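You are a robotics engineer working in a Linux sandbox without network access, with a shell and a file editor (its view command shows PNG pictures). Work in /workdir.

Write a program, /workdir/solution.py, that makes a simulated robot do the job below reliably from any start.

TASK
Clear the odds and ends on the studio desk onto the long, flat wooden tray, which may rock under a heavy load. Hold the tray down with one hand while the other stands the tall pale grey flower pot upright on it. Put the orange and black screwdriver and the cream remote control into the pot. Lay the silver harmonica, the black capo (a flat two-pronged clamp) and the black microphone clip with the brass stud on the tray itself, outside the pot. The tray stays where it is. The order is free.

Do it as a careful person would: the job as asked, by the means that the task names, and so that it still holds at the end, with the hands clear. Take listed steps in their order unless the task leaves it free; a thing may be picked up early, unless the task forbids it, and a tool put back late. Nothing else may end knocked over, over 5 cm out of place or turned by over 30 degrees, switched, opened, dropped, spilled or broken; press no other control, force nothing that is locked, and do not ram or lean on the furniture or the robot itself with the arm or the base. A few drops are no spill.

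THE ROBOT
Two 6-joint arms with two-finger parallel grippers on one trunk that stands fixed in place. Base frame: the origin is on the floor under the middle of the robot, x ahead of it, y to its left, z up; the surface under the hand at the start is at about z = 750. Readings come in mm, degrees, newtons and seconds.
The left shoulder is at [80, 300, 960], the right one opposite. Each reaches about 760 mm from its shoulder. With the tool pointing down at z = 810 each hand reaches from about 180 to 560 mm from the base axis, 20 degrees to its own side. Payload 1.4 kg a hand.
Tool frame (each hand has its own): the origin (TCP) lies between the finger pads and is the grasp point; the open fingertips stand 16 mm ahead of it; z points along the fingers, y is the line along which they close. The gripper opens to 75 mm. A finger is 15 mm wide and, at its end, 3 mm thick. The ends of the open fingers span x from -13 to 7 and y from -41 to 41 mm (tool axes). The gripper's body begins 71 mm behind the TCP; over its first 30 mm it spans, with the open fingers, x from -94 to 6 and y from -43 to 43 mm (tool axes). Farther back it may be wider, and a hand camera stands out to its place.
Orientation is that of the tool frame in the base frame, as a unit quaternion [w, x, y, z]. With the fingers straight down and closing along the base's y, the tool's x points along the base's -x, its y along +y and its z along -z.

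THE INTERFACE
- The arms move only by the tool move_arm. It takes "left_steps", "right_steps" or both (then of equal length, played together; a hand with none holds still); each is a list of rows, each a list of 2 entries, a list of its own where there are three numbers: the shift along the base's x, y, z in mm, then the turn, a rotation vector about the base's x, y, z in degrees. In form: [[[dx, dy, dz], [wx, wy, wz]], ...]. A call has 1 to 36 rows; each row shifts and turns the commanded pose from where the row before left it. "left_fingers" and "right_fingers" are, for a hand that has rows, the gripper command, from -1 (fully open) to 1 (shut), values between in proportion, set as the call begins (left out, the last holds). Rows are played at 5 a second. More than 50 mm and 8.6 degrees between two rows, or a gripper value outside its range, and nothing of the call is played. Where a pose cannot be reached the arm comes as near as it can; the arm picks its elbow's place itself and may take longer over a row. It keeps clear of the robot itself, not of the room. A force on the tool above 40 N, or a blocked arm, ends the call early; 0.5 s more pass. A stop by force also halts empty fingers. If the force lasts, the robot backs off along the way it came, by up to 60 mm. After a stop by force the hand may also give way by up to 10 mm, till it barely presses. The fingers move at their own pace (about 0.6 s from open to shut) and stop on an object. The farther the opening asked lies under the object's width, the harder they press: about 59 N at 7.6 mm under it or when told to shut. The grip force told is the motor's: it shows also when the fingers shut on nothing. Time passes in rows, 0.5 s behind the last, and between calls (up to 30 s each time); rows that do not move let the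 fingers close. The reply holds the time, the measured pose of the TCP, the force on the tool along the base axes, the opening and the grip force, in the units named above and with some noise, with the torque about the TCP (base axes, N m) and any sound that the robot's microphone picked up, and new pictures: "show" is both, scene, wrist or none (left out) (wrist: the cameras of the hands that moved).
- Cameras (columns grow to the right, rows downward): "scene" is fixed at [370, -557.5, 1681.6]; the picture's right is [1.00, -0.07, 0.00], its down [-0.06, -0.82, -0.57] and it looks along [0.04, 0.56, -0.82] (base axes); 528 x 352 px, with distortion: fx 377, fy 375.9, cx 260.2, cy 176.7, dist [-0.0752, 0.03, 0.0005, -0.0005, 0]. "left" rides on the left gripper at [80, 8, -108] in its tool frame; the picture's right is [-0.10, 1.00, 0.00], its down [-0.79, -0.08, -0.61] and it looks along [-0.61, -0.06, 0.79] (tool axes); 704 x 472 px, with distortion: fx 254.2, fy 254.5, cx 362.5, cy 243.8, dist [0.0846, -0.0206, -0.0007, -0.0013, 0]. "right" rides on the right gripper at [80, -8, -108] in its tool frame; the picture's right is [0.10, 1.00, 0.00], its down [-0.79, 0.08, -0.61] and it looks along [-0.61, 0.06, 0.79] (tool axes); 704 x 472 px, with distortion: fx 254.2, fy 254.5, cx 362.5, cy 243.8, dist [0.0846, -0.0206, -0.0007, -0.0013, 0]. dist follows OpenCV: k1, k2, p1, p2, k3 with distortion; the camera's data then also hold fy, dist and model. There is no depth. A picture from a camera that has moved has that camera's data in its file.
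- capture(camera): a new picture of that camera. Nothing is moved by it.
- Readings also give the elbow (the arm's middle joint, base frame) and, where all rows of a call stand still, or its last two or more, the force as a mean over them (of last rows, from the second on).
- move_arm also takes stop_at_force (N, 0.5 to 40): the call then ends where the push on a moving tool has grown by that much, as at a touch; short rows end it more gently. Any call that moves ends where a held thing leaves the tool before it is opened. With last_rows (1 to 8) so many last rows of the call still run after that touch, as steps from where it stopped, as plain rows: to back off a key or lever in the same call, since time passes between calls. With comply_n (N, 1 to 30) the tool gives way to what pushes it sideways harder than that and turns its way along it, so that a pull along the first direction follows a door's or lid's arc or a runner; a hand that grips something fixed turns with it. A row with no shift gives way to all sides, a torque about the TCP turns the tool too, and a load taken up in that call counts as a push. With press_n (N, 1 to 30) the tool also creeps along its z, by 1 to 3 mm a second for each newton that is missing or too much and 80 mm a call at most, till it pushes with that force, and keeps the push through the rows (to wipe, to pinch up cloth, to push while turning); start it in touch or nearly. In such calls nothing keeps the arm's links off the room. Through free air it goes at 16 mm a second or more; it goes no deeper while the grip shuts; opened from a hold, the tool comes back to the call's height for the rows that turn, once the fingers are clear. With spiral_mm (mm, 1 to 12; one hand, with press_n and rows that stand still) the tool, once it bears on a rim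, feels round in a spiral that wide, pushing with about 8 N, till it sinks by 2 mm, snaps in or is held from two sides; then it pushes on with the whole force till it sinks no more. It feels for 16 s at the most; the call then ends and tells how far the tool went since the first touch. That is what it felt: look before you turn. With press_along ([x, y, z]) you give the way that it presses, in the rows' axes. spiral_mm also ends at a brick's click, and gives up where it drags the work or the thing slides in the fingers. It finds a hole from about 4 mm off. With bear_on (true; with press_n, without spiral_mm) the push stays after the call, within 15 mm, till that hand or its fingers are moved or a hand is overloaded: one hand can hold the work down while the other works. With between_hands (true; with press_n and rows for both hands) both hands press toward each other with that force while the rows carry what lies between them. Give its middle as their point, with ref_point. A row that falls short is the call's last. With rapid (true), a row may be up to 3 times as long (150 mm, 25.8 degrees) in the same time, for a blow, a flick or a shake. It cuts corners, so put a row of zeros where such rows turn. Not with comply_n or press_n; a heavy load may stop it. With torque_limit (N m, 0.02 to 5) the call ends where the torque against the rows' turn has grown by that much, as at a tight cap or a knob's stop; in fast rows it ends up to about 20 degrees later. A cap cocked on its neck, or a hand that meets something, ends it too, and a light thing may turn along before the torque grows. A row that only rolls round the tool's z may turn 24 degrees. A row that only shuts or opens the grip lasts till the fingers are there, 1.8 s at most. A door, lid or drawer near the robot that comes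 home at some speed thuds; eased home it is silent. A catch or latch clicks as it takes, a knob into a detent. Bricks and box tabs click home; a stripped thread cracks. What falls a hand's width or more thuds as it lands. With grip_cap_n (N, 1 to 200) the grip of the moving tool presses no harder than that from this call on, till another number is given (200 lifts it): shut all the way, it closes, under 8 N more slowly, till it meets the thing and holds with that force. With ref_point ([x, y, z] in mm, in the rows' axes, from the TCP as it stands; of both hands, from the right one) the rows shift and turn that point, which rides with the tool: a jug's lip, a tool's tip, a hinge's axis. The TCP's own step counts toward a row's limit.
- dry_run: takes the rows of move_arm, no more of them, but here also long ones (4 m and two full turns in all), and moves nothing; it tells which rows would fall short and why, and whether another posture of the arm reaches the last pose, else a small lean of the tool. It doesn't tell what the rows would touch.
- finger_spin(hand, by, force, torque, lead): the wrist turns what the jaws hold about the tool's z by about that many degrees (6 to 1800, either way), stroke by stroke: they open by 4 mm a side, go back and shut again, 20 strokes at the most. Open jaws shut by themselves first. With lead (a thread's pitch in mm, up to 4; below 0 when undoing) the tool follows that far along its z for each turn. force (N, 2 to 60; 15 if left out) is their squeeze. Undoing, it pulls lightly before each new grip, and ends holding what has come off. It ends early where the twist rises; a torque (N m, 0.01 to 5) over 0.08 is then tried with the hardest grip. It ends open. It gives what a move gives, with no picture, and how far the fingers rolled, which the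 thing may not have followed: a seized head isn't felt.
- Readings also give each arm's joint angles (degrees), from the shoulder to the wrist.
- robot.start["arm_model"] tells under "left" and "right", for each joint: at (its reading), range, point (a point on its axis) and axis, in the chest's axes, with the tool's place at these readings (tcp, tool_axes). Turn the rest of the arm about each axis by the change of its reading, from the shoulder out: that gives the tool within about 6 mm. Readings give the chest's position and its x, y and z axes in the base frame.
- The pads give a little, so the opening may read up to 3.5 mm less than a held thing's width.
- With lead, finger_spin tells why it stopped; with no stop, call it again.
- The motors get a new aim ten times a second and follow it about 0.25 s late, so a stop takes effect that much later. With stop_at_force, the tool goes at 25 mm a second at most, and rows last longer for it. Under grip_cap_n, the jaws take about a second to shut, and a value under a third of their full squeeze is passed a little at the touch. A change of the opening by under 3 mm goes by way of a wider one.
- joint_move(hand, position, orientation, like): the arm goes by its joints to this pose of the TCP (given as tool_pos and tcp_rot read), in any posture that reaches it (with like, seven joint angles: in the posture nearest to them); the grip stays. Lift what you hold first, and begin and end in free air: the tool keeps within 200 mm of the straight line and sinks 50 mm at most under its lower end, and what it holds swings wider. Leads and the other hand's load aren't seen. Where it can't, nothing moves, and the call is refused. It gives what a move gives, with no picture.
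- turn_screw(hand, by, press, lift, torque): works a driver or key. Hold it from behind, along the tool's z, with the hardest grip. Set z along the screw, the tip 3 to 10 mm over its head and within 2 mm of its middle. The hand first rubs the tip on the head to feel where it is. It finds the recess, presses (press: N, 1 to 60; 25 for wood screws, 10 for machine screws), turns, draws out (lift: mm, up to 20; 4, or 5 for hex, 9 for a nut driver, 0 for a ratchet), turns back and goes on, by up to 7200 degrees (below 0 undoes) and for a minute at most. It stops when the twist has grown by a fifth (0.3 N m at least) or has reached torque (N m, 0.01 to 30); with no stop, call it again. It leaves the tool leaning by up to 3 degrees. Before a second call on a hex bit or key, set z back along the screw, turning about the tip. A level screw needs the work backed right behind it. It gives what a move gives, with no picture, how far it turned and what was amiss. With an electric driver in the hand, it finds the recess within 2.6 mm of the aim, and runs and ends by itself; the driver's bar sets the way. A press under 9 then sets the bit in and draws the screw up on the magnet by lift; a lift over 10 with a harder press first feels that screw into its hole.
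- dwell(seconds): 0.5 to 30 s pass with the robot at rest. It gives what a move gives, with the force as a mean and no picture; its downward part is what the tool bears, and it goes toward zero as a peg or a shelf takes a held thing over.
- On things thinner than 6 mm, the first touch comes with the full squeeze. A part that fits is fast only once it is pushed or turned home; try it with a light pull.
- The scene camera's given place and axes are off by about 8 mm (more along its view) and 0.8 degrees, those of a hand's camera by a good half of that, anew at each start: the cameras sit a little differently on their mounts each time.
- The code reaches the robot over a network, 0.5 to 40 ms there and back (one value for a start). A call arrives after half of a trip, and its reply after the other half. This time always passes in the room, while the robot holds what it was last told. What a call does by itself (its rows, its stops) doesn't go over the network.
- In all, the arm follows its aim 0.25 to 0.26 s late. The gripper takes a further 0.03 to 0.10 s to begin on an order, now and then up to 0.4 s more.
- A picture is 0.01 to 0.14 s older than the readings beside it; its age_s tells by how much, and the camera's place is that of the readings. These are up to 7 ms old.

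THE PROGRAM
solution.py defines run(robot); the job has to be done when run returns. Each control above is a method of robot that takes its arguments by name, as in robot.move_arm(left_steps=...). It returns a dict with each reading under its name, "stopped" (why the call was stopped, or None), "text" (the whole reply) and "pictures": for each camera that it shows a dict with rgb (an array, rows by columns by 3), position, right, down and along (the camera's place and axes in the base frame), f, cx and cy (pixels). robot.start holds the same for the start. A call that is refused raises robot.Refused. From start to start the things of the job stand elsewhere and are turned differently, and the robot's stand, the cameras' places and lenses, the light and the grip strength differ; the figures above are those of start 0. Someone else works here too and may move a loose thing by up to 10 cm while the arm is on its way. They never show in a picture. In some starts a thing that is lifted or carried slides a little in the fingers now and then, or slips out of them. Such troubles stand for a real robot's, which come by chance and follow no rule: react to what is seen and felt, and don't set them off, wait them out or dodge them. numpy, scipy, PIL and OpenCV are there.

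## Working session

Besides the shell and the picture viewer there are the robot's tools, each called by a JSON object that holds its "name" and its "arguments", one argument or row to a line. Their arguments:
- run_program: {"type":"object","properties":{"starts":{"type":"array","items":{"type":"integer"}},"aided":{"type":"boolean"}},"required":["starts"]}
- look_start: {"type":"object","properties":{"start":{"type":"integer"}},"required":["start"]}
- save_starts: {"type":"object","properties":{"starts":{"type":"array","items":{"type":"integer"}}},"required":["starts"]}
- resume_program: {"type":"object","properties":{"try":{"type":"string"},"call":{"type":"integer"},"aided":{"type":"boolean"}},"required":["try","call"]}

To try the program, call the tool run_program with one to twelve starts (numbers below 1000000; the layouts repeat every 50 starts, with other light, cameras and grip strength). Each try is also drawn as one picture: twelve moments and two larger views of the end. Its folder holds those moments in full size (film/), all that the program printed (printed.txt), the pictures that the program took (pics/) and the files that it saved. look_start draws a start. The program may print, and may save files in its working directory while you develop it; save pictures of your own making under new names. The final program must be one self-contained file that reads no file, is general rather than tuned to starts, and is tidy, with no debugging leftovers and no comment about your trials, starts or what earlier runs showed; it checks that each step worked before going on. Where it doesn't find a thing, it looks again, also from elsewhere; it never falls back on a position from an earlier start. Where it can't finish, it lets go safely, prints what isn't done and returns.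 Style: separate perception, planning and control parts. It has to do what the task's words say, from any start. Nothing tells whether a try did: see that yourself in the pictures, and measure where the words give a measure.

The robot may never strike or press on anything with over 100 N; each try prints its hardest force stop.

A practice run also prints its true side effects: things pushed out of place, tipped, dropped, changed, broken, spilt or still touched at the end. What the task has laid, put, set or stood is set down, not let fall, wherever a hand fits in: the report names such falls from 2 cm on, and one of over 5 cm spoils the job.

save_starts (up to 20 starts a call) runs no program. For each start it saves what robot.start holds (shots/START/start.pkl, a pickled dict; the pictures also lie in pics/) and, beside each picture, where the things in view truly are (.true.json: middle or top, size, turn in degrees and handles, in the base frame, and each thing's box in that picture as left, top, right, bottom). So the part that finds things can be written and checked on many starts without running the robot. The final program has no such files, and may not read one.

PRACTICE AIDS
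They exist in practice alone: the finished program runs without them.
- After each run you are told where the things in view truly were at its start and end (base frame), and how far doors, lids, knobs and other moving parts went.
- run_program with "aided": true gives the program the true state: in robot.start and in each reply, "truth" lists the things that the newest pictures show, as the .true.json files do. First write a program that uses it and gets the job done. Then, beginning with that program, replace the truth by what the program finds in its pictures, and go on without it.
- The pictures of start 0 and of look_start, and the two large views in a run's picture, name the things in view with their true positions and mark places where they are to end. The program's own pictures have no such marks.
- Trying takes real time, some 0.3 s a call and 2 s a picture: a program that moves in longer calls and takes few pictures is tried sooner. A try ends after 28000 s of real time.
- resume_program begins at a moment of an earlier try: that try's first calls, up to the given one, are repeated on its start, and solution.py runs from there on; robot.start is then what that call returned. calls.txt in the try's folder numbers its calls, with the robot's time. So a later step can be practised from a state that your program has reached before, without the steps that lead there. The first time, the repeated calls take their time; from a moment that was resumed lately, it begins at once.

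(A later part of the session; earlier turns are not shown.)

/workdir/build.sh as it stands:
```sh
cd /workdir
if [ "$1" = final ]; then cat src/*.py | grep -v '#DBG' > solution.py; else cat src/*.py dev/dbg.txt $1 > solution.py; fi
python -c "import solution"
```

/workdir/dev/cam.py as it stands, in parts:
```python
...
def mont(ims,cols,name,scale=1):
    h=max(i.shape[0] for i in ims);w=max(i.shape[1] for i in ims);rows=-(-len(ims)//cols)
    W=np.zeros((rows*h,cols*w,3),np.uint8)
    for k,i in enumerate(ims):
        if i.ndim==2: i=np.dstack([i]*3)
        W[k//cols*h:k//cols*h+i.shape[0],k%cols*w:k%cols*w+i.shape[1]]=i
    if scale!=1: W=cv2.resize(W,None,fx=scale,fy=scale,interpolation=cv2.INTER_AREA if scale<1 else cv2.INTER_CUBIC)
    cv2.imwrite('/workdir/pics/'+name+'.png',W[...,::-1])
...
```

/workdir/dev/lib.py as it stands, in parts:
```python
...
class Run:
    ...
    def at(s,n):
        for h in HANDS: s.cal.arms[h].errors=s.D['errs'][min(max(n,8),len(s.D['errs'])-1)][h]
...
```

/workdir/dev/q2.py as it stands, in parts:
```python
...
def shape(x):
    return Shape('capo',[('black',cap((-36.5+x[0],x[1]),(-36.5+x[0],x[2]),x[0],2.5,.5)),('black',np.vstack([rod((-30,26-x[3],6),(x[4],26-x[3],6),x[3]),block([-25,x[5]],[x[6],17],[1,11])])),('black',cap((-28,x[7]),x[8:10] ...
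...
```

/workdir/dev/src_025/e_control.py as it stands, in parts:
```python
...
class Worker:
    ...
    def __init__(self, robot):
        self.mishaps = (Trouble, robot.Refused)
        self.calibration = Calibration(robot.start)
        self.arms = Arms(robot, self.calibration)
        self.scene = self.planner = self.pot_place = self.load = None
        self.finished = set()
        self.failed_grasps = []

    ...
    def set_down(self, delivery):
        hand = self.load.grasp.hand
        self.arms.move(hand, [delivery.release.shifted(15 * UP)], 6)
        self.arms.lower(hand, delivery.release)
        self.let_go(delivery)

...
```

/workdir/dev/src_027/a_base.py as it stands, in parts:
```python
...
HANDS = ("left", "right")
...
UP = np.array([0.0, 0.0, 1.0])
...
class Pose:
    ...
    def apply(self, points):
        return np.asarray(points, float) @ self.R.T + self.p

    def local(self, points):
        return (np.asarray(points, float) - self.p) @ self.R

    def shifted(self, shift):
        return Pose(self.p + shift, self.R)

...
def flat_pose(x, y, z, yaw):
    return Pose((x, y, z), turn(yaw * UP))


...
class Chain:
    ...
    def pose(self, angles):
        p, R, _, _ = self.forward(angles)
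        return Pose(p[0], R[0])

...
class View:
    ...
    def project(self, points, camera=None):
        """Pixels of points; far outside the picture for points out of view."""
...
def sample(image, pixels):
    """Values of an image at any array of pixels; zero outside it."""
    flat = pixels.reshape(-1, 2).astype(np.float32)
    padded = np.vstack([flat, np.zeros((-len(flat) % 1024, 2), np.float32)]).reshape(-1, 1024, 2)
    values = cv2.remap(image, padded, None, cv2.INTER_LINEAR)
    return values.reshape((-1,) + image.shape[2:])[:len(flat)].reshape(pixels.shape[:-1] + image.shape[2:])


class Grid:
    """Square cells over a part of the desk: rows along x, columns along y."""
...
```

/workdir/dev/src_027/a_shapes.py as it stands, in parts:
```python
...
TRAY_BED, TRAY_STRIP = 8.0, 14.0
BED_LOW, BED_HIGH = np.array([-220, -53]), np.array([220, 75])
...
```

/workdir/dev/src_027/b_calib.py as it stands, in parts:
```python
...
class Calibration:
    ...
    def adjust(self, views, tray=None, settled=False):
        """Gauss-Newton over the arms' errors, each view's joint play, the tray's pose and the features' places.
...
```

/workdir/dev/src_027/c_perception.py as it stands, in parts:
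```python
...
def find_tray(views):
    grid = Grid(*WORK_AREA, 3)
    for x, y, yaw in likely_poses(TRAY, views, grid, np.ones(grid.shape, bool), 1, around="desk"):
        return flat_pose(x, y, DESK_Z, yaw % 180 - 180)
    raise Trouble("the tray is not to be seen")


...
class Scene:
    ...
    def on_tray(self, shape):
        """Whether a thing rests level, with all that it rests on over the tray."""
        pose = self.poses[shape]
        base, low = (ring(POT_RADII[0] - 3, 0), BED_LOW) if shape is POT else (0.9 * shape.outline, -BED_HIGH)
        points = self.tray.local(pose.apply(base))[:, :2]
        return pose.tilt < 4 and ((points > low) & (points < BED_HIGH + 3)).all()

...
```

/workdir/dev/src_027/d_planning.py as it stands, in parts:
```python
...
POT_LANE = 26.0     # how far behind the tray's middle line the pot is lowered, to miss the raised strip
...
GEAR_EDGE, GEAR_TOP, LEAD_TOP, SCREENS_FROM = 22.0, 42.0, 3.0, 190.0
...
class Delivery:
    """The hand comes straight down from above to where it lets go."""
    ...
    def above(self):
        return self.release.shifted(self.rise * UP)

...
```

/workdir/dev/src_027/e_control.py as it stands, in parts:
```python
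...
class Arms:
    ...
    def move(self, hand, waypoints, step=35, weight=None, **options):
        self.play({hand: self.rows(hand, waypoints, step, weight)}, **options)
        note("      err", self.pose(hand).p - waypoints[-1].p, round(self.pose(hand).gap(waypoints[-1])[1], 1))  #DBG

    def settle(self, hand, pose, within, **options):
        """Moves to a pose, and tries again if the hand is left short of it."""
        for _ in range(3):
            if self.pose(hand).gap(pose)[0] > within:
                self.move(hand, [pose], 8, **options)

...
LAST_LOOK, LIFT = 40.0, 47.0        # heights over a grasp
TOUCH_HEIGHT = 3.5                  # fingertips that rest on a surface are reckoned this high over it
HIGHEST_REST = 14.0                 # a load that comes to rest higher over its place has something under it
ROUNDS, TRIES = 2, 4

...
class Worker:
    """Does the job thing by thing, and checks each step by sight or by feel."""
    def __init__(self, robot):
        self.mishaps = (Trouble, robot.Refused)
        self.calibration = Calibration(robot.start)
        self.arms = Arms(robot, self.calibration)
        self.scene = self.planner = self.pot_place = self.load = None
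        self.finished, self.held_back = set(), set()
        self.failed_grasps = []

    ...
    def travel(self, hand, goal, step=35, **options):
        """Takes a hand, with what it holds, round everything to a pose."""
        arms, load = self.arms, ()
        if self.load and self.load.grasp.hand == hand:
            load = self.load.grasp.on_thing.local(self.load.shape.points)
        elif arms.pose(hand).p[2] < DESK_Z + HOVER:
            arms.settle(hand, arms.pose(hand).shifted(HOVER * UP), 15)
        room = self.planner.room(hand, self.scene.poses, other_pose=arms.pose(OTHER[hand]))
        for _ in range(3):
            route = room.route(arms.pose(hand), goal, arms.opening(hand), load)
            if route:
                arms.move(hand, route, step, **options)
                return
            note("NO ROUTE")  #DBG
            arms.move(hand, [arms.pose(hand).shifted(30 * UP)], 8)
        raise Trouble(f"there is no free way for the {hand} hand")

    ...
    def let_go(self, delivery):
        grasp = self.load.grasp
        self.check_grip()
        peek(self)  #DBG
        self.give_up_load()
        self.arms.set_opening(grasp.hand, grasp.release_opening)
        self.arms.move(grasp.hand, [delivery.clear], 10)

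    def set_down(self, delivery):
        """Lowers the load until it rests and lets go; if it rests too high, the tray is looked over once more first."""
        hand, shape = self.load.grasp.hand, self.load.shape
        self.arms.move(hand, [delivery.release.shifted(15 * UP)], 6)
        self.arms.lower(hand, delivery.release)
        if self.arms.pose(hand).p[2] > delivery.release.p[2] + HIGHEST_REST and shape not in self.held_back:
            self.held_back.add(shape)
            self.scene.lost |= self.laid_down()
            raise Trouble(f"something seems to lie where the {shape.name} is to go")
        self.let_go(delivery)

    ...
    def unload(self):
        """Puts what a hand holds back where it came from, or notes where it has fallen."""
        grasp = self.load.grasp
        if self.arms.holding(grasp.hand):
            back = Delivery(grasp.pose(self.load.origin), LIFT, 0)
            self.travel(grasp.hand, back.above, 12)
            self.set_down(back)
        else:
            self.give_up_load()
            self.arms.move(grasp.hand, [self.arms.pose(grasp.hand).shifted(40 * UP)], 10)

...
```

View /workdir/pics/a.png

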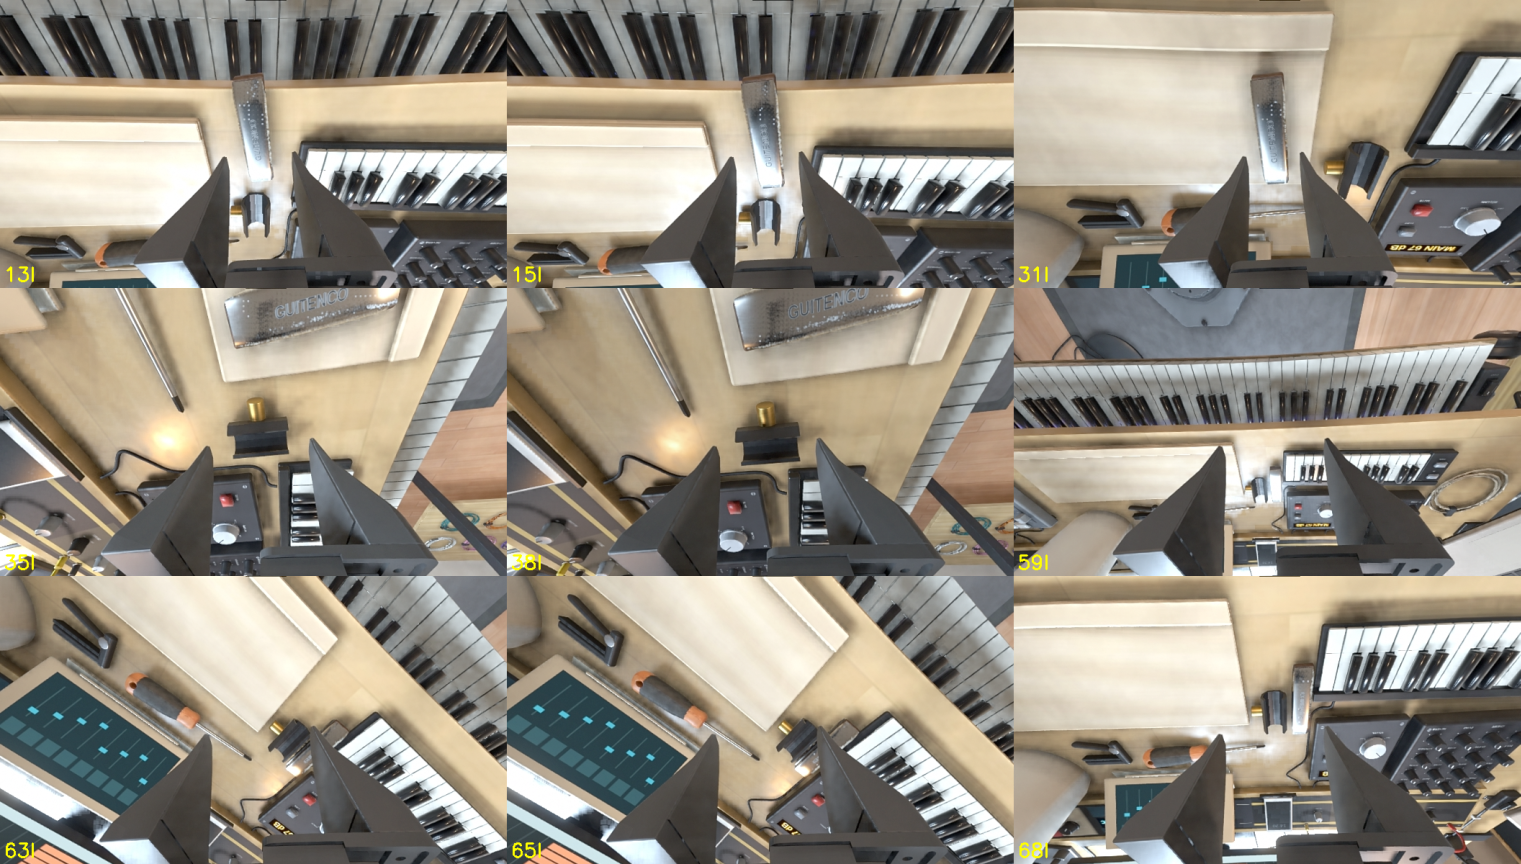

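```bash
cd /workdir && cat > dev/only_survey.txt <<'E'

Worker.clear_desk = lambda self: None
E
sh build.sh dev/only_survey.txt; sed -n 1,18p src/b_calib.py
```

```text
# =============================================================================
# Calibration: where the cameras and the fingers truly are
# =============================================================================

# Outline of a finger as its camera sees it (tool axes, y counted from the pad),
# from the outer root over the tip down the back edge; then the carriage's edge.
FINGER_OUTLINE = np.array([[10.8, 20.8, -58.9], [8.1, 23.3, -54.3], [6.9, 7.1, -12.1], [6.9, 2.3, 14.9],
                           [5.3, 0.2, 16.3], [-6.4, -0.3, 14.1], [-39.5, 1.2, -24.2],
                           [9.3, -12.8, -64.8], [9.3, -31.5, -64.7]])
FINGER_EDGES = [(0, 1, 4), (1, 2, 12), (2, 3, 6), (3, 4, 2), (4, 5, 4), (5, 6, 12)]
CARRIAGE_EDGE = (7, 8, 6)
# The tray's upper edges, anticlockwise; its x runs along it and its raised strip is at -y.
TRAY_EDGES = np.array([[[220, 75, 8], [-220, 75, 8]], [[-220, 75, 8], [-220, -50, 8]],
                       [[-220, -75, 14], [220, -75, 14]], [[220, -50, 8], [220, 75, 8]]], float)
MOUNT_SPREAD = np.array([4, 4, 4, 0.3, 0.3, 0.3])
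```

{"name": "run_program", "arguments": {
  "starts": [39,89,139],
  "aided": true
}}

```text
start 39: the program ran to its end; ended at 18 s after 7 calls; force stops 0; side effects: none; picture: runs/029_start39/film.png
truly, at the start (base frame, mm): capo middle [624.0, 2.0, 756.0], turned -90.0 degrees; keyboard tray middle [474.0, 16.0, 757.0], turned 95.0 degrees; flower pot middle [670.0, -120.0, 843.0], turned -90.0 degrees; cross screwdriver middle [628.0, 215.0, 765.0], turned 94.0 degrees; remote control middle [427.0, -310.0, 755.0], turned -159.0 degrees; harmonica middle [435.0, 319.0, 760.0], turned -90.0 degrees; microphone clip middle [520.0, 284.0, 765.0], turned -93.0 degrees; fifth c mini keyboard key middle [481.0, 370.0, 767.0], turned to -0.0 degrees (shut 0.0, open 3.0); play key middle [521.0, -301.0, 779.0], slid to -0.0 (shut 0.0, open 3.0); stop key middle [521.0, -273.0, 779.0], slid to -0.0 (shut 0.0, open 3.0); record key middle [521.0, -329.0, 779.0], slid to -0.0 (shut 0.0, open 3.0); fourth b mini keyboard key middle [479.0, 388.0, 767.0], turned to -0.0 degrees (shut 0.0, open 3.0); fourth a mini keyboard key middle [476.0, 407.0, 767.0], turned to -0.0 degrees (shut 0.0, open 3.0); fourth a sharp mini keyboard key middle [498.0, 397.0, 773.0], turned to -0.0 degrees (shut 0.0, open 3.0); fourth g mini keyboard key middle [476.0, 425.0, 767.0], turned to -0.0 degrees (shut 0.0, open 3.0); fourth g sharp mini keyboard key middle [499.0, 415.0, 773.0], turned to -0.0 degrees (shut 0.0, open 3.0)
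truly, at the end (base frame, mm): capo middle [624.0, 2.0, 756.0], turned -90.0 degrees; keyboard tray middle [474.0, 16.0, 757.0], turned 95.0 degrees; flower pot middle [670.0, -120.0, 843.0], turned -90.0 degrees; cross screwdriver middle [628.0, 215.0, 765.0], turned 94.0 degrees; remote control middle [427.0, -310.0, 755.0], turned -159.0 degrees; harmonica middle [435.0, 319.0, 760.0], turned -90.0 degrees; microphone clip middle [520.0, 284.0, 765.0], turned -93.0 degrees; fifth c mini keyboard key middle [481.0, 370.0, 767.0], turned to -0.0 degrees (shut 0.0, open 3.0); fourth b mini keyboard key middle [479.0, 388.0, 767.0], turned to -0.0 degrees (shut 0.0, open 3.0); fourth a mini keyboard key middle [476.0, 407.0, 767.0], turned to -0.0 degrees (shut 0.0, open 3.0); boom microphone middle [460.0, -472.0, 1114.0], turned to -0.0 degrees (shut -15.0, open 30.0); play key middle [521.0, -301.0, 779.0], slid to -0.0 (shut 0.0, open 3.0); stop key middle [521.0, -273.0, 779.0], slid to -0.0 (shut 0.0, open 3.0); third d piano key middle [356.0, 300.0, 668.0], turned to -0.0 degrees (shut 0.0, open 4.0); sixth a piano key middle [356.0, -288.0, 668.0], turned to -0.0 degrees (shut 0.0, open 4.0); record key middle [521.0, -329.0, 779.0], slid to -0.0 (shut 0.0, open 3.0)
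truly, parts that move: fifth c mini keyboard key turns from 0 (shut) to 3 (open) degrees: -0 at the start, -0 to -0 on the way, -0 at the end; play key slides from 0 (shut) to 3 (open) mm: -0 at the start, -0 to -0 on the way, -0 at the end; stop key slides from 0 (shut) to 3 (open) mm: -0 at the start, -0 to -0 on the way, -0 at the end; record key slides from 0 (shut) to 3 (open) mm: -0 at the start, -0 to -0 on the way, -0 at the end; fourth b mini keyboard key turns from 0 (shut) to 3 (open) degrees: -0 at the start, -0 to -0 on the way, -0 at the end; fourth a mini keyboard key turns from 0 (shut) to 3 (open) degrees: -0 at the start, -0 to -0 on the way, -0 at the end; fourth a sharp mini keyboard key turns from 0 (shut) to 3 (open) degrees: -0 at the start, -0 to -0 on the way, -0 at the end; fourth g mini keyboard key turns from 0 (shut) to 3 (open) degrees: -0 at the start, -0 to -0 on the way, -0 at the end
Not done: harmonica, microphone clip, capo, flower pot, remote control, screwdriver.

start 89: the program ran to its end; ended at 18 s after 7 calls; force stops 0; side effects: none; picture: runs/029_start89/film.png
truly, at the start (base frame, mm): capo middle [624.0, 2.0, 756.0], turned -90.0 degrees; keyboard tray middle [474.0, 16.0, 757.0], turned 95.0 degrees; flower pot middle [670.0, -120.0, 843.0], turned -90.0 degrees; cross screwdriver middle [628.0, 215.0, 765.0], turned 94.0 degrees; remote control middle [427.0, -310.0, 755.0], turned -159.0 degrees; harmonica middle [435.0, 319.0, 760.0], turned -90.0 degrees; microphone clip middle [520.0, 284.0, 765.0], turned -93.0 degrees; fifth c mini keyboard key middle [481.0, 370.0, 767.0], turned to -0.0 degrees (shut 0.0, open 3.0); play key middle [521.0, -301.0, 779.0], slid to -0.0 (shut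 0.0, open 3.0); stop key middle [521.0, -273.0, 779.0], slid to -0.0 (shut 0.0, open 3.0); record key middle [521.0, -329.0, 779.0], slid to -0.0 (shut 0.0, open 3.0); fourth b mini keyboard key middle [479.0, 388.0, 767.0], turned to -0.0 degrees (shut 0.0, open 3.0); fourth a mini keyboard key middle [476.0, 407.0, 767.0], turned to -0.0 degrees (shut 0.0, open 3.0); fourth a sharp mini keyboard key middle [498.0, 397.0, 773.0], turned to -0.0 degrees (shut 0.0, open 3.0); fourth g mini keyboard key middle [476.0, 425.0, 767.0], turned to -0.0 degrees (shut 0.0, open 3.0); fourth g sharp mini keyboard key middle [499.0, 415.0, 773.0], turned to -0.0 degrees (shut 0.0, open 3.0)
truly, at the end (base frame, mm): capo middle [624.0, 2.0, 756.0], turned -90.0 degrees; keyboard tray middle [474.0, 16.0, 757.0], turned 95.0 degrees; flower pot middle [670.0, -120.0, 843.0], turned -90.0 degrees; cross screwdriver middle [628.0, 215.0, 765.0], turned 94.0 degrees; remote control middle [427.0, -310.0, 755.0], turned -159.0 degrees; harmonica middle [435.0, 319.0, 760.0], turned -90.0 degrees; microphone clip middle [520.0, 284.0, 765.0], turned -93.0 degrees; fifth c mini keyboard key middle [481.0, 370.0, 767.0], turned to -0.0 degrees (shut 0.0, open 3.0); fourth b mini keyboard key middle [479.0, 388.0, 767.0], turned to -0.0 degrees (shut 0.0, open 3.0); fourth a mini keyboard key middle [476.0, 407.0, 767.0], turned to -0.0 degrees (shut 0.0, open 3.0); boom microphone middle [460.0, -472.0, 1114.0], turned to -0.0 degrees (shut -15.0, open 30.0); third d piano key middle [356.0, 300.0, 668.0], turned to -0.0 degrees (shut 0.0, open 4.0); third e piano key middle [364.0, 275.0, 669.0], turned to -0.0 degrees (shut 0.0, open 4.0); play key middle [521.0, -301.0, 779.0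], slid to -0.0 (shut 0.0, open 3.0); stop key middle [521.0, -273.0, 779.0], slid to -0.0 (shut 0.0, open 3.0); sixth a piano key middle [356.0, -288.0, 668.0], turned to -0.0 degrees (shut 0.0, open 4.0)
truly, parts that move: fifth c mini keyboard key turns from 0 (shut) to 3 (open) degrees: -0 at the start, -0 to -0 on the way, -0 at the end; play key slides from 0 (shut) to 3 (open) mm: -0 at the start, -0 to -0 on the way, -0 at the end; stop key slides from 0 (shut) to 3 (open) mm: -0 at the start, -0 to -0 on the way, -0 at the end; record key slides from 0 (shut) to 3 (open) mm: -0 at the start, -0 to -0 on the way, -0 at the end; fourth b mini keyboard key turns from 0 (shut) to 3 (open) degrees: -0 at the start, -0 to -0 on the way, -0 at the end; fourth a mini keyboard key turns from 0 (shut) to 3 (open) degrees: -0 at the start, -0 to -0 on the way, -0 at the end; fourth a sharp mini keyboard key turns from 0 (shut) to 3 (open) degrees: -0 at the start, -0 to -0 on the way, -0 at the end; fourth g mini keyboard key turns from 0 (shut) to 3 (open) degrees: -0 at the start, -0 to -0 on the way, -0 at the end
Not done: harmonica, microphone clip, capo, flower pot, remote control, screwdriver.

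start 139: the program ran to its end; ended at 18 s after 7 calls; force stops 0; side effects: none; picture: runs/029_start139/film.png
truly, at the start (base frame, mm): capo middle [624.0, 2.0, 756.0], turned -90.0 degrees; keyboard tray middle [474.0, 16.0, 757.0], turned 95.0 degrees; flower pot middle [670.0, -120.0, 843.0], turned -90.0 degrees; cross screwdriver middle [628.0, 215.0, 765.0], turned 94.0 degrees; remote control middle [427.0, -310.0, 755.0], turned -159.0 degrees; harmonica middle [435.0, 319.0, 760.0], turned -90.0 degrees; microphone clip middle [520.0, 284.0, 765.0], turned -93.0 degrees; fifth c mini keyboard key middle [481.0, 370.0, 767.0], turned to -0.0 degrees (shut 0.0, open 3.0); play key middle [521.0, -301.0, 779.0], slid to -0.0 (shut 0.0, open 3.0); stop key middle [521.0, -273.0, 779.0], slid to -0.0 (shut 0.0, open 3.0); record key middle [521.0, -329.0, 779.0], slid to -0.0 (shut 0.0, open 3.0); fourth b mini keyboard key middle [479.0, 388.0, 767.0], turned to -0.0 degrees (shut 0.0, open 3.0); fourth a mini keyboard key middle [476.0, 407.0, 767.0], turned to -0.0 degrees (shut 0.0, open 3.0); fourth a sharp mini keyboard key middle [498.0, 397.0, 773.0], turned to -0.0 degrees (shut 0.0, open 3.0); fourth g mini keyboard key middle [476.0, 425.0, 767.0], turned to -0.0 degrees (shut 0.0, open 3.0); fourth g sharp mini keyboard key middle [499.0, 415.0, 773.0], turned to -0.0 degrees (shut 0.0, open 3.0)
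truly, at the end (base frame, mm): capo middle [624.0, 2.0, 756.0], turned -90.0 degrees; keyboard tray middle [474.0, 16.0, 757.0], turned 95.0 degrees; flower pot middle [670.0, -120.0, 843.0], turned -90.0 degrees; cross screwdriver middle [628.0, 215.0, 765.0], turned 94.0 degrees; remote control middle [427.0, -310.0, 755.0], turned -159.0 degrees; harmonica middle [435.0, 319.0, 760.0], turned -90.0 degrees; microphone clip middle [520.0, 284.0, 765.0], turned -93.0 degrees; fifth c mini keyboard key middle [481.0, 370.0, 767.0], turned to -0.0 degrees (shut 0.0, open 3.0); fourth b mini keyboard key middle [479.0, 388.0, 767.0], turned to -0.0 degrees (shut 0.0, open 3.0); boom microphone middle [460.0, -472.0, 1114.0], turned to -0.0 degrees (shut -15.0, open 30.0); fourth a mini keyboard key middle [476.0, 407.0, 767.0], turned to -0.0 degrees (shut 0.0, open 3.0); play key middle [521.0, -301.0, 779.0], slid to -0.0 (shut 0.0, open 3.0); stop key middle [521.0, -273.0, 779.0], slid to -0.0 (shut 0.0, open 3.0); third d piano key middle [356.0, 300.0, 668.0], turned to -0.0 degrees (shut 0.0, open 4.0); sixth a piano key middle [356.0, -288.0, 668.0], turned to -0.0 degrees (shut 0.0, open 4.0); record key middle [521.0, -329.0, 779.0], slid to -0.0 (shut 0.0, open 3.0)
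truly, parts that move: fifth c mini keyboard key turns from 0 (shut) to 3 (open) degrees: -0 at the start, -0 to -0 on the way, -0 at the end; play key slides from 0 (shut) to 3 (open) mm: -0 at the start, -0 to -0 on the way, -0 at the end; stop key slides from 0 (shut) to 3 (open) mm: -0 at the start, -0 to -0 on the way, -0 at the end; record key slides from 0 (shut) to 3 (open) mm: -0 at the start, -0 to -0 on the way, -0 at the end; fourth b mini keyboard key turns from 0 (shut) to 3 (open) degrees: -0 at the start, -0 to -0 on the way, -0 at the end; fourth a mini keyboard key turns from 0 (shut) to 3 (open) degrees: -0 at the start, -0 to -0 on the way, -0 at the end; fourth a sharp mini keyboard key turns from 0 (shut) to 3 (open) degrees: -0 at the start, -0 to -0 on the way, -0 at the end; fourth g mini keyboard key turns from 0 (shut) to 3 (open) degrees: -0 at the start, -0 to -0 on the way, -0 at the end
Not done: harmonica, microphone clip, capo, flower pot, remote control, screwdriver.
```

```bash
cd /workdir && sh s.sh 029; cat dev/sv.py | head -30
```

```text
== 029_start139
 flow:.75(384,-282) scre:.65(312,391) remo:.86(-113,-651) harm:.68(-65,609) capo:.75(294,-36) micr:.70(99,534) <pot place 30 16> <pot place 10 21> <pot place 60 16> <pot place 85 16> <pot place 110 18> <pot place 135 24> <pot place -20 29> <pot place -50 40>
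== 029_start39
 flow:.74(384,-280) scre:.63(312,392) remo:.88(-113,-651) harm:.72(-64,608) capo:.76(295,-36) micr:.76(100,534) <pot place 30 21> <pot place 10 21> <pot place 60 21> <pot place 85 21> <pot place 110 23> <pot place 135 28> <pot place -20 29> <pot place -50 40>
== 029_start89
 flow:.76(382,-281) scre:.63(312,390) remo:.83(-114,-650) harm:.70(-64,609) capo:.72(294,-36) micr:.64(100,534) <pot place 30 21> <pot place 10 21> <pot place 60 21> <pot place 85 21> <pot place 110 23> <pot place 135 28> <pot place -20 30> <pot place -50 40>
"""survey replay: errors of the first fits, memory, plans"""
from lib import *
import resource
sol.note=lambda *a:None
def survey(run):
    R=Run(run);cal=Calibration(R.L[0]);views=[cal.view(R.L[n],h) for n in range(8) for h in HANDS];Q={}
    sol.seen=lambda sc,sh,P,q:Q.__setitem__(sh,(P,q))
    t=time.process_time();sc=Scene(cal,views);R.sc=sc;out=f'{run} {time.process_time()-t:.0f}s'
    for sh,(P,q) in Q.items():
        T=R.true(7,sh);out+=f' {sh.name[:4]} {q:.2f}({P.p[0]-T.p[0]:.0f},{P.p[1]-T.p[1]:.0f})'
    return R,sc,out
if __name__=='__main__':
  for p in sys.argv[1].split(','):
    for d in sorted(glob.glob('/workdir/runs/'+p+'*')):
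        if not os.path.exists(d+'/log.pkl'): continue
        R,sc,out=survey(os.path.basename(d));pl=Planner(sc);place=sc.tray.apply([30,20,8])
        for sh in FOR_TRAY:
            plan=sh in sc.poses and pl.transfer(sh,sc.poses,place);out+=f' | {plan[0]:.1f}/{plan[1].opening:.0f}' if plan else ' | none'
        print(out,resource.getrusage(resource.RUSAGE_SELF).ru_maxrss//1024,'MB',flush=True);del R,sc,pl
```

```bash
cd /workdir && cat > /tmp/e4.py <<'E'
from dev.ed import sub
sub('c',
'''def find_front_edge(''','''def strip_contrast(views, tray):
    """How clearly the views show a line where a tray at this pose has the inner edge of its raised strip."""
    points = tray.apply(Grid((-200, BED_LOW[1] - 9), (200, BED_LOW[1] + 9), 0.75).points(TRAY_BED + 3))
    contrasts = []
    for view in views:
        pixels = view.project(points)
        profiles = sample(view.tone, pixels)[sample(view.clear, pixels).min(1) > 0.99, :, 0]
        if len(profiles) > len(points) / 3:
            contrasts.append(np.ptp(np.median(np.diff(profiles), 0)))
    return np.mean(contrasts or 0)


def find_front_edge(''')
E
python /tmp/e4.py; cat > dev/st.py <<'E'
from lib import *
for d in sorted(glob.glob('/workdir/runs/02*'))[::-1]:
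    if not os.path.exists(d+'/log.pkl'): continue
    R=Run(os.path.basename(d));R.at(7);views=[R.cal.view(R.L[n],h) for n in range(8) for h in HANDS]
    a,b=(strip_contrast(views,R.sc.tray@flat_pose(0,0,0,f)) for f in (0,180))
    print(f'{d[14:17]}/{d[23:]}:{a*1000:.0f}/{b*1000:.0f}',end=' ',flush=True); del R,views
E
python dev/st.py
```

```text
029/89:6/69 029/39:3/36 029/139:4/66 027/79:124/7 027/71:82/7 027/61:113/7 027/60:110/7 026/60:112/7 026/59:156/7 026/58:113/7 026/54:143/7 025/57:97/7 025/56:115/8 025/55:107/8 025/54:145/7 024/53:93/8 024/52:187/7 024/51:96/7 024/50:187/8 023/35:155/7 023/34:126/7 023/32:117/8 023/27:95/8 022/31:117/7 022/30:116/7 022/28:147/8 022/27:95/8 021/26:110/7 021/25:186/8 021/24:121/7 021/23:120/7 020/23:117/6 020/22:102/7 020/20:94/7 020/19:128/8 
```

```bash
cd /workdir && python - <<'E'
import pickle,glob
for d in sorted(glob.glob('runs/02[579]*')):
    D=pickle.load(open(d+'/log.pkl','rb')); print(round(D['tray'][0][0]-D['edge'][0][0]),end=' ')
E
cat > /tmp/e5.py <<'E'
from dev.ed import sub
sub('c',
'''        self.tray = calibration.adjust(views, find_tray(views))
''','''        self.tray = calibration.adjust(views, find_tray(views))
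        turned_round = self.tray @ flat_pose(0, 0, 0, 180)
        if strip_contrast(views, turned_round) > strip_contrast(views, self.tray):
            self.tray = calibration.adjust(views, turned_round)
''',
'''tray.p[:2] - (190, 450)''','''tray.p[:2] - (210, 450)''',
'''np.arange(60, 160, 1.5)''','''np.arange(55, 175, 1.5)''')
sub('d',
'''POT_LANE = 26.0     # how far behind the tray's middle line the pot is lowered, to miss the raised strip
''','''POT_LANE = 14.0     # how far from the tray's middle line the pot stands, to miss the raised strip
POT_SWING = 12.0    # how far the hanging pot's foot is nearer to the robot than reckoned
''',
'''above the hand cameras' sight (tray frame).
BOOM, BOOM_RADIUS = np.linspace((435, -39, 338), (615, -3, 338), 7), 35.0''',
'''above the hand cameras' sight (frame of the front edge).
BOOM, BOOM_RADIUS = np.linspace((66, -435, 338), (102, -615, 338), 7), 35.0''',
'''22.0, 42.0, 3.0, 190.0''','''22.0, 42.0, 3.0, 295.0''',
'''        off_tray = (abs(on_tray[..., :2]) - BED_HIGH).max(-1)
''','''        off_tray = (abs(on_tray[..., :2]) - BED_HIGH).max(-1)
        depth = scene.front_edge.local(points)[..., 0]
''',
'''(on_tray[..., 1] - SCREENS_FROM)''','''(depth - SCREENS_FROM)''',
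'''scene.tray.apply(BOOM)''','''scene.front_edge.apply(BOOM)''',
'''        least, best = np.inf, None
        for along in (30, 10, 60, 85, 110, 135, -20, -50):
            place = self.scene.tray.apply([along, POT_LANE, TRAY_BED])
''','''        tray, least, best = self.scene.tray, np.inf, None
        for to_the_right in (30, 10, 60, 85, 110, 135, -20, -50):
            place = tray.apply([-np.sign(tray.R[1, 0]) * to_the_right, POT_LANE, TRAY_BED]) + (POT_SWING, 0, 0)
''',
'''note("   pot place", along,''','''note("   pot place", to_the_right,''')
E
python /tmp/e5.py; sh build.sh; cat > solution.py <<'E'
def run(robot):
    r = robot.move_arm(left_steps=[[[0,0,0],[0,0,0]]], show="both")
    print(r["left_tool_pos"], r["left_width"], [(t["name"], t["centre"], t["yaw"], t["tilt"]) for t in r["truth"] if t["name"][:4] in ("harm", "micr")])
E
```

```text
106 102 104 102 102 106 108 105 84 84 86 
```

{"name": "resume_program", "arguments": {
  "try": "028_start37",
  "call": 41,
  "aided": true
}}

```text
start 37: the program ran to its end; ended at 118 s after 1 calls; force stops 0; side effects: none; picture: runs/030_start37/film.png
truly, at the start (base frame, mm): capo middle [574.0, -48.0, 756.0], turned -90.0 degrees; keyboard tray middle [450.0, -10.0, 757.0], turned -90.0 degrees; flower pot middle [620.0, -170.0, 843.0], turned -90.0 degrees; cross screwdriver middle [575.0, 130.0, 765.0], turned 93.0 degrees; remote control middle [385.0, -315.0, 755.0], turned 0.0 degrees; harmonica middle [390.0, 263.0, 760.0], turned -173.0 degrees; microphone clip middle [500.0, 252.0, 765.0], turned -90.0 degrees; stop key middle [471.0, -323.0, 779.0], slid to -0.0 (shut 0.0, open 3.0); fifth c mini keyboard key middle [431.0, 320.0, 767.0], turned to -0.0 degrees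 (shut 0.0, open 3.0); fourth b mini keyboard key middle [429.0, 338.0, 767.0], turned to -0.0 degrees (shut 0.0, open 3.0); play key middle [471.0, -351.0, 779.0], slid to -0.0 (shut 0.0, open 3.0); fourth a sharp mini keyboard key middle [448.0, 347.0, 773.0], turned to -0.0 degrees (shut 0.0, open 3.0); fourth a mini keyboard key middle [426.0, 357.0, 767.0], turned to -0.0 degrees (shut 0.0, open 3.0); fourth g sharp mini keyboard key middle [449.0, 365.0, 773.0], turned to -0.0 degrees (shut 0.0, open 3.0); record key middle [471.0, -379.0, 779.0], slid to -0.0 (shut 0.0, open 3.0); fourth g mini keyboard key middle [426.0, 375.0, 767.0], turned to -0.0 degrees (shut 0.0, open 3.0)
truly, at the end (base frame, mm): capo middle [574.0, -48.0, 756.0], turned -90.0 degrees; keyboard tray middle [450.0, -10.0, 757.0], turned -90.0 degrees; flower pot middle [620.0, -170.0, 843.0], turned -90.0 degrees; cross screwdriver middle [575.0, 130.0, 765.0], turned 93.0 degrees; remote control middle [385.0, -315.0, 755.0], turned 0.0 degrees; harmonica middle [487.0, 290.0, 760.0], turned -179.0 degrees; microphone clip middle [499.0, 243.0, 765.0], turned -89.0 degrees; monitor controller mute key middle [550.0, 340.0, 773.0], slid to -0.0 (shut 0.0, open 3.0); fifth c mini keyboard key middle [431.0, 320.0, 767.0], turned to -0.0 degrees (shut 0.0, open 3.0); fourth a sharp mini keyboard key middle [448.0, 347.0, 773.0], turned to -0.0 degrees (shut 0.0, open 3.0); mini keyboard lead middle [590.0, 302.0, 753.0]; fourth b mini keyboard key middle [429.0, 338.0, 767.0], turned to -0.0 degrees (shut 0.0, open 3.0); monitor controller cube key middle [590.0, 340.0, 773.0], slid to -0.0 (shut 0.0, open 3.0); fourth g sharp mini keyboard key middle [449.0, 365.0, 773.0], turned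 to -0.0 degrees (shut 0.0, open 3.0); fourth f sharp mini keyboard key middle [450.0, 383.0, 773.0], turned to -0.0 degrees (shut 0.0, open 3.0); monitor controller middle [585.0, 380.0, 760.0], turned -90.0 degrees
truly, parts that move: stop key slides from 0 (shut) to 3 (open) mm: -0 at the start, -0 to -0 on the way, -0 at the end; fifth c mini keyboard key turns from 0 (shut) to 3 (open) degrees: -0 at the start, -0 to -0 on the way, -0 at the end; fourth b mini keyboard key turns from 0 (shut) to 3 (open) degrees: -0 at the start, -0 to -0 on the way, -0 at the end; play key slides from 0 (shut) to 3 (open) mm: -0 at the start, -0 to -0 on the way, -0 at the end; fourth a sharp mini keyboard key turns from 0 (shut) to 3 (open) degrees: -0 at the start, -0 to -0 on the way, -0 at the end; fourth a mini keyboard key turns from 0 (shut) to 3 (open) degrees: -0 at the start, -0 to -0 on the way, -0 at the end; fourth g sharp mini keyboard key turns from 0 (shut) to 3 (open) degrees: -0 at the start, -0 to -0 on the way, -0 at the end; record key slides from 0 (shut) to 3 (open) mm: -0 at the start, -0 to -0 on the way, -0 at the end
[503.0, 248.2, 821.8] 67.1 [('harmonica', [487.0, 290.0, 760.0], -179.0, 0), ('microphone clip', [499.0, 243.0, 765.0], -89.0, 0)]
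```

{"name": "resume_program", "arguments": {
  "try": "028_start37",
  "call": 36,
  "aided": true
}}

```text
start 37: the program ran to its end; ended at 106 s after 1 calls; force stops 0; side effects: desk clip is still touched; picture: runs/031_start37/film.png
truly, at the start (base frame, mm): capo middle [574.0, -48.0, 756.0], turned -90.0 degrees; keyboard tray middle [450.0, -10.0, 757.0], turned -90.0 degrees; flower pot middle [620.0, -170.0, 843.0], turned -90.0 degrees; cross screwdriver middle [575.0, 130.0, 765.0], turned 93.0 degrees; remote control middle [385.0, -315.0, 755.0], turned 0.0 degrees; harmonica middle [390.0, 263.0, 760.0], turned -173.0 degrees; microphone clip middle [500.0, 252.0, 765.0], turned -90.0 degrees; stop key middle [471.0, -323.0, 779.0], slid to -0.0 (shut 0.0, open 3.0); fifth c mini keyboard key middle [431.0, 320.0, 767.0], turned to -0.0 degrees (shut 0.0, open 3.0); fourth b mini keyboard key middle [429.0, 338.0, 767.0], turned to -0.0 degrees (shut 0.0, open 3.0); play key middle [471.0, -351.0, 779.0], slid to -0.0 (shut 0.0, open 3.0); fourth a sharp mini keyboard key middle [448.0, 347.0, 773.0], turned to -0.0 degrees (shut 0.0, open 3.0); fourth a mini keyboard key middle [426.0, 357.0, 767.0], turned to -0.0 degrees (shut 0.0, open 3.0); fourth g sharp mini keyboard key middle [449.0, 365.0, 773.0], turned to -0.0 degrees (shut 0.0, open 3.0); record key middle [471.0, -379.0, 779.0], slid to -0.0 (shut 0.0, open 3.0); fourth g mini keyboard key middle [426.0, 375.0, 767.0], turned to -0.0 degrees (shut 0.0, open 3.0)
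truly, at the end (base frame, mm): capo middle [574.0, -48.0, 756.0], turned -90.0 degrees; keyboard tray middle [450.0, -10.0, 757.0], turned -90.0 degrees; flower pot middle [620.0, -170.0, 843.0], turned -90.0 degrees; cross screwdriver middle [575.0, 130.0, 765.0], turned 93.0 degrees; remote control middle [385.0, -315.0, 755.0], turned 0.0 degrees; harmonica middle [458.0, 169.0, 768.0], turned -176.0 degrees; microphone clip middle [448.0, 100.0, 779.0], turned -91.0 degrees; fourth c sharp piano key middle [356.0, 97.0, 682.0], turned to -0.0 degrees (shut 0.0, open 4.0); fourth d sharp piano key middle [356.0, 74.0, 682.0], turned to -0.0 degrees (shut 0.0, open 4.0); third a sharp piano key middle [356.0, 144.0, 682.0], turned to -0.0 degrees (shut 0.0, open 4.0); stage piano tray middle [479.0, 50.0, 649.0], slid to 0.0 (shut 0.0, open 160.0); fourth f sharp piano key middle [356.0, 26.0, 682.0], turned to -0.0 degrees (shut 0.0, open 4.0); third g sharp piano key middle [356.0, 168.0, 682.0], turned to -0.0 degrees (shut 0.0, open 4.0); fourth g sharp piano key middle [356.0, 3.0, 682.0], turned to -0.0 degrees (shut 0.0, open 4.0); third f sharp piano key middle [356.0, 191.0, 682.0], turned to -0.0 degrees (shut 0.0, open 4.0); fourth c piano key middle [314.0, 110.0, 669.0], turned to -0.0 degrees (shut 0.0, open 4.0)
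truly, parts that move: stop key slides from 0 (shut) to 3 (open) mm: -0 at the start, -0 to -0 on the way, -0 at the end; fifth c mini keyboard key turns from 0 (shut) to 3 (open) degrees: -0 at the start, -0 to -0 on the way, -0 at the end; fourth b mini keyboard key turns from 0 (shut) to 3 (open) degrees: -0 at the start, -0 to -0 on the way, -0 at the end; play key slides from 0 (shut) to 3 (open) mm: -0 at the start, -0 to -0 on the way, -0 at the end; fourth a sharp mini keyboard key turns from 0 (shut) to 3 (open) degrees: -0 at the start, -0 to -0 on the way, -0 at the end; fourth a mini keyboard key turns from 0 (shut) to 3 (open) degrees: -0 at the start, -0 to -0 on the way, -0 at the end; fourth g sharp mini keyboard key turns from 0 (shut) to 3 (open) degrees: -0 at the start, -0 to -0 on the way, -0 at the end; record key slides from 0 (shut) to 3 (open) mm: -0 at the start, -0 to -0 on the way, -0 at the end
[447.9, 99.3, 797.3] 54.1 [('harmonica', [458.0, 169.0, 768.0], -176.0, 0), ('microphone clip', [448.0, 100.0, 779.0], -91.0, 26)]
```

```bash
cd /workdir && ls runs/031*/pics; python - <<'E'
import sys,glob; sys.path.insert(0,'/workdir/dev')
import cv2,numpy as np
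from cam import mont
fs=sorted(glob.glob('runs/031*/pics/*.png'))[-2:]
mont([cv2.resize(cv2.imread(f)[:,:,::-1],(704,472)) for f in fs],2,'a',1)
E
```

```text
051_left.json
051_left.png
051_scene.json
051_scene.png
```

View /workdir/pics/a.png

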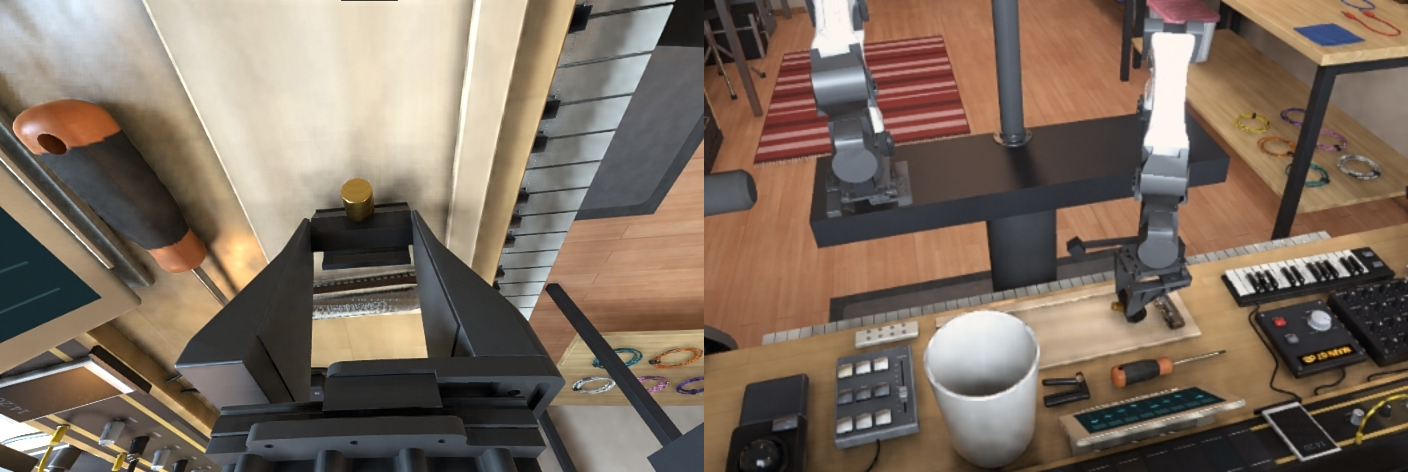

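```bash
cd /workdir && cat > /tmp/e6.py <<'E'
from dev.ed import sub
sub('e',
('''        """Lowers the load until it rests and lets go; if''','''        self.arms.move(hand, [delivery.release.shifted(15'''),
'''        hand = self.load.grasp.hand
''',
('''        if self.arms.pose(hand).p[2] > delivery.release.p[2] + HIGHEST_REST''','''        self.let_go(delivery)'''),'',
('''HIGHEST_REST = 14.0''','''ROUNDS, TRIES'''),'''LOAD_SAG = 12.0                     # how much lower a load may hang once it has slid in the fingers
''',
'''        self.finished, self.held_back = set(), set()
''','''        self.finished = set()
''',
'''            load = self.load.grasp.on_thing.local(self.load.shape.points)
''','''            load = self.load.grasp.on_thing.local(self.load.shape.points)
            load = np.vstack([load, load - LOAD_SAG * UP @ arms.pose(hand).R])
''',
'''            back = Delivery(grasp.pose(self.load.origin), LIFT, 0)
''','''            back, here = Delivery(grasp.pose(self.load.origin), LIFT, 0), self.arms.pose(grasp.hand)
            self.arms.settle(grasp.hand, here.shifted(max(back.above.p[2] - here.p[2], 0) * UP), 10)
''')
E
python /tmp/e6.py; sh build.sh
```

```text
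(no output)
```

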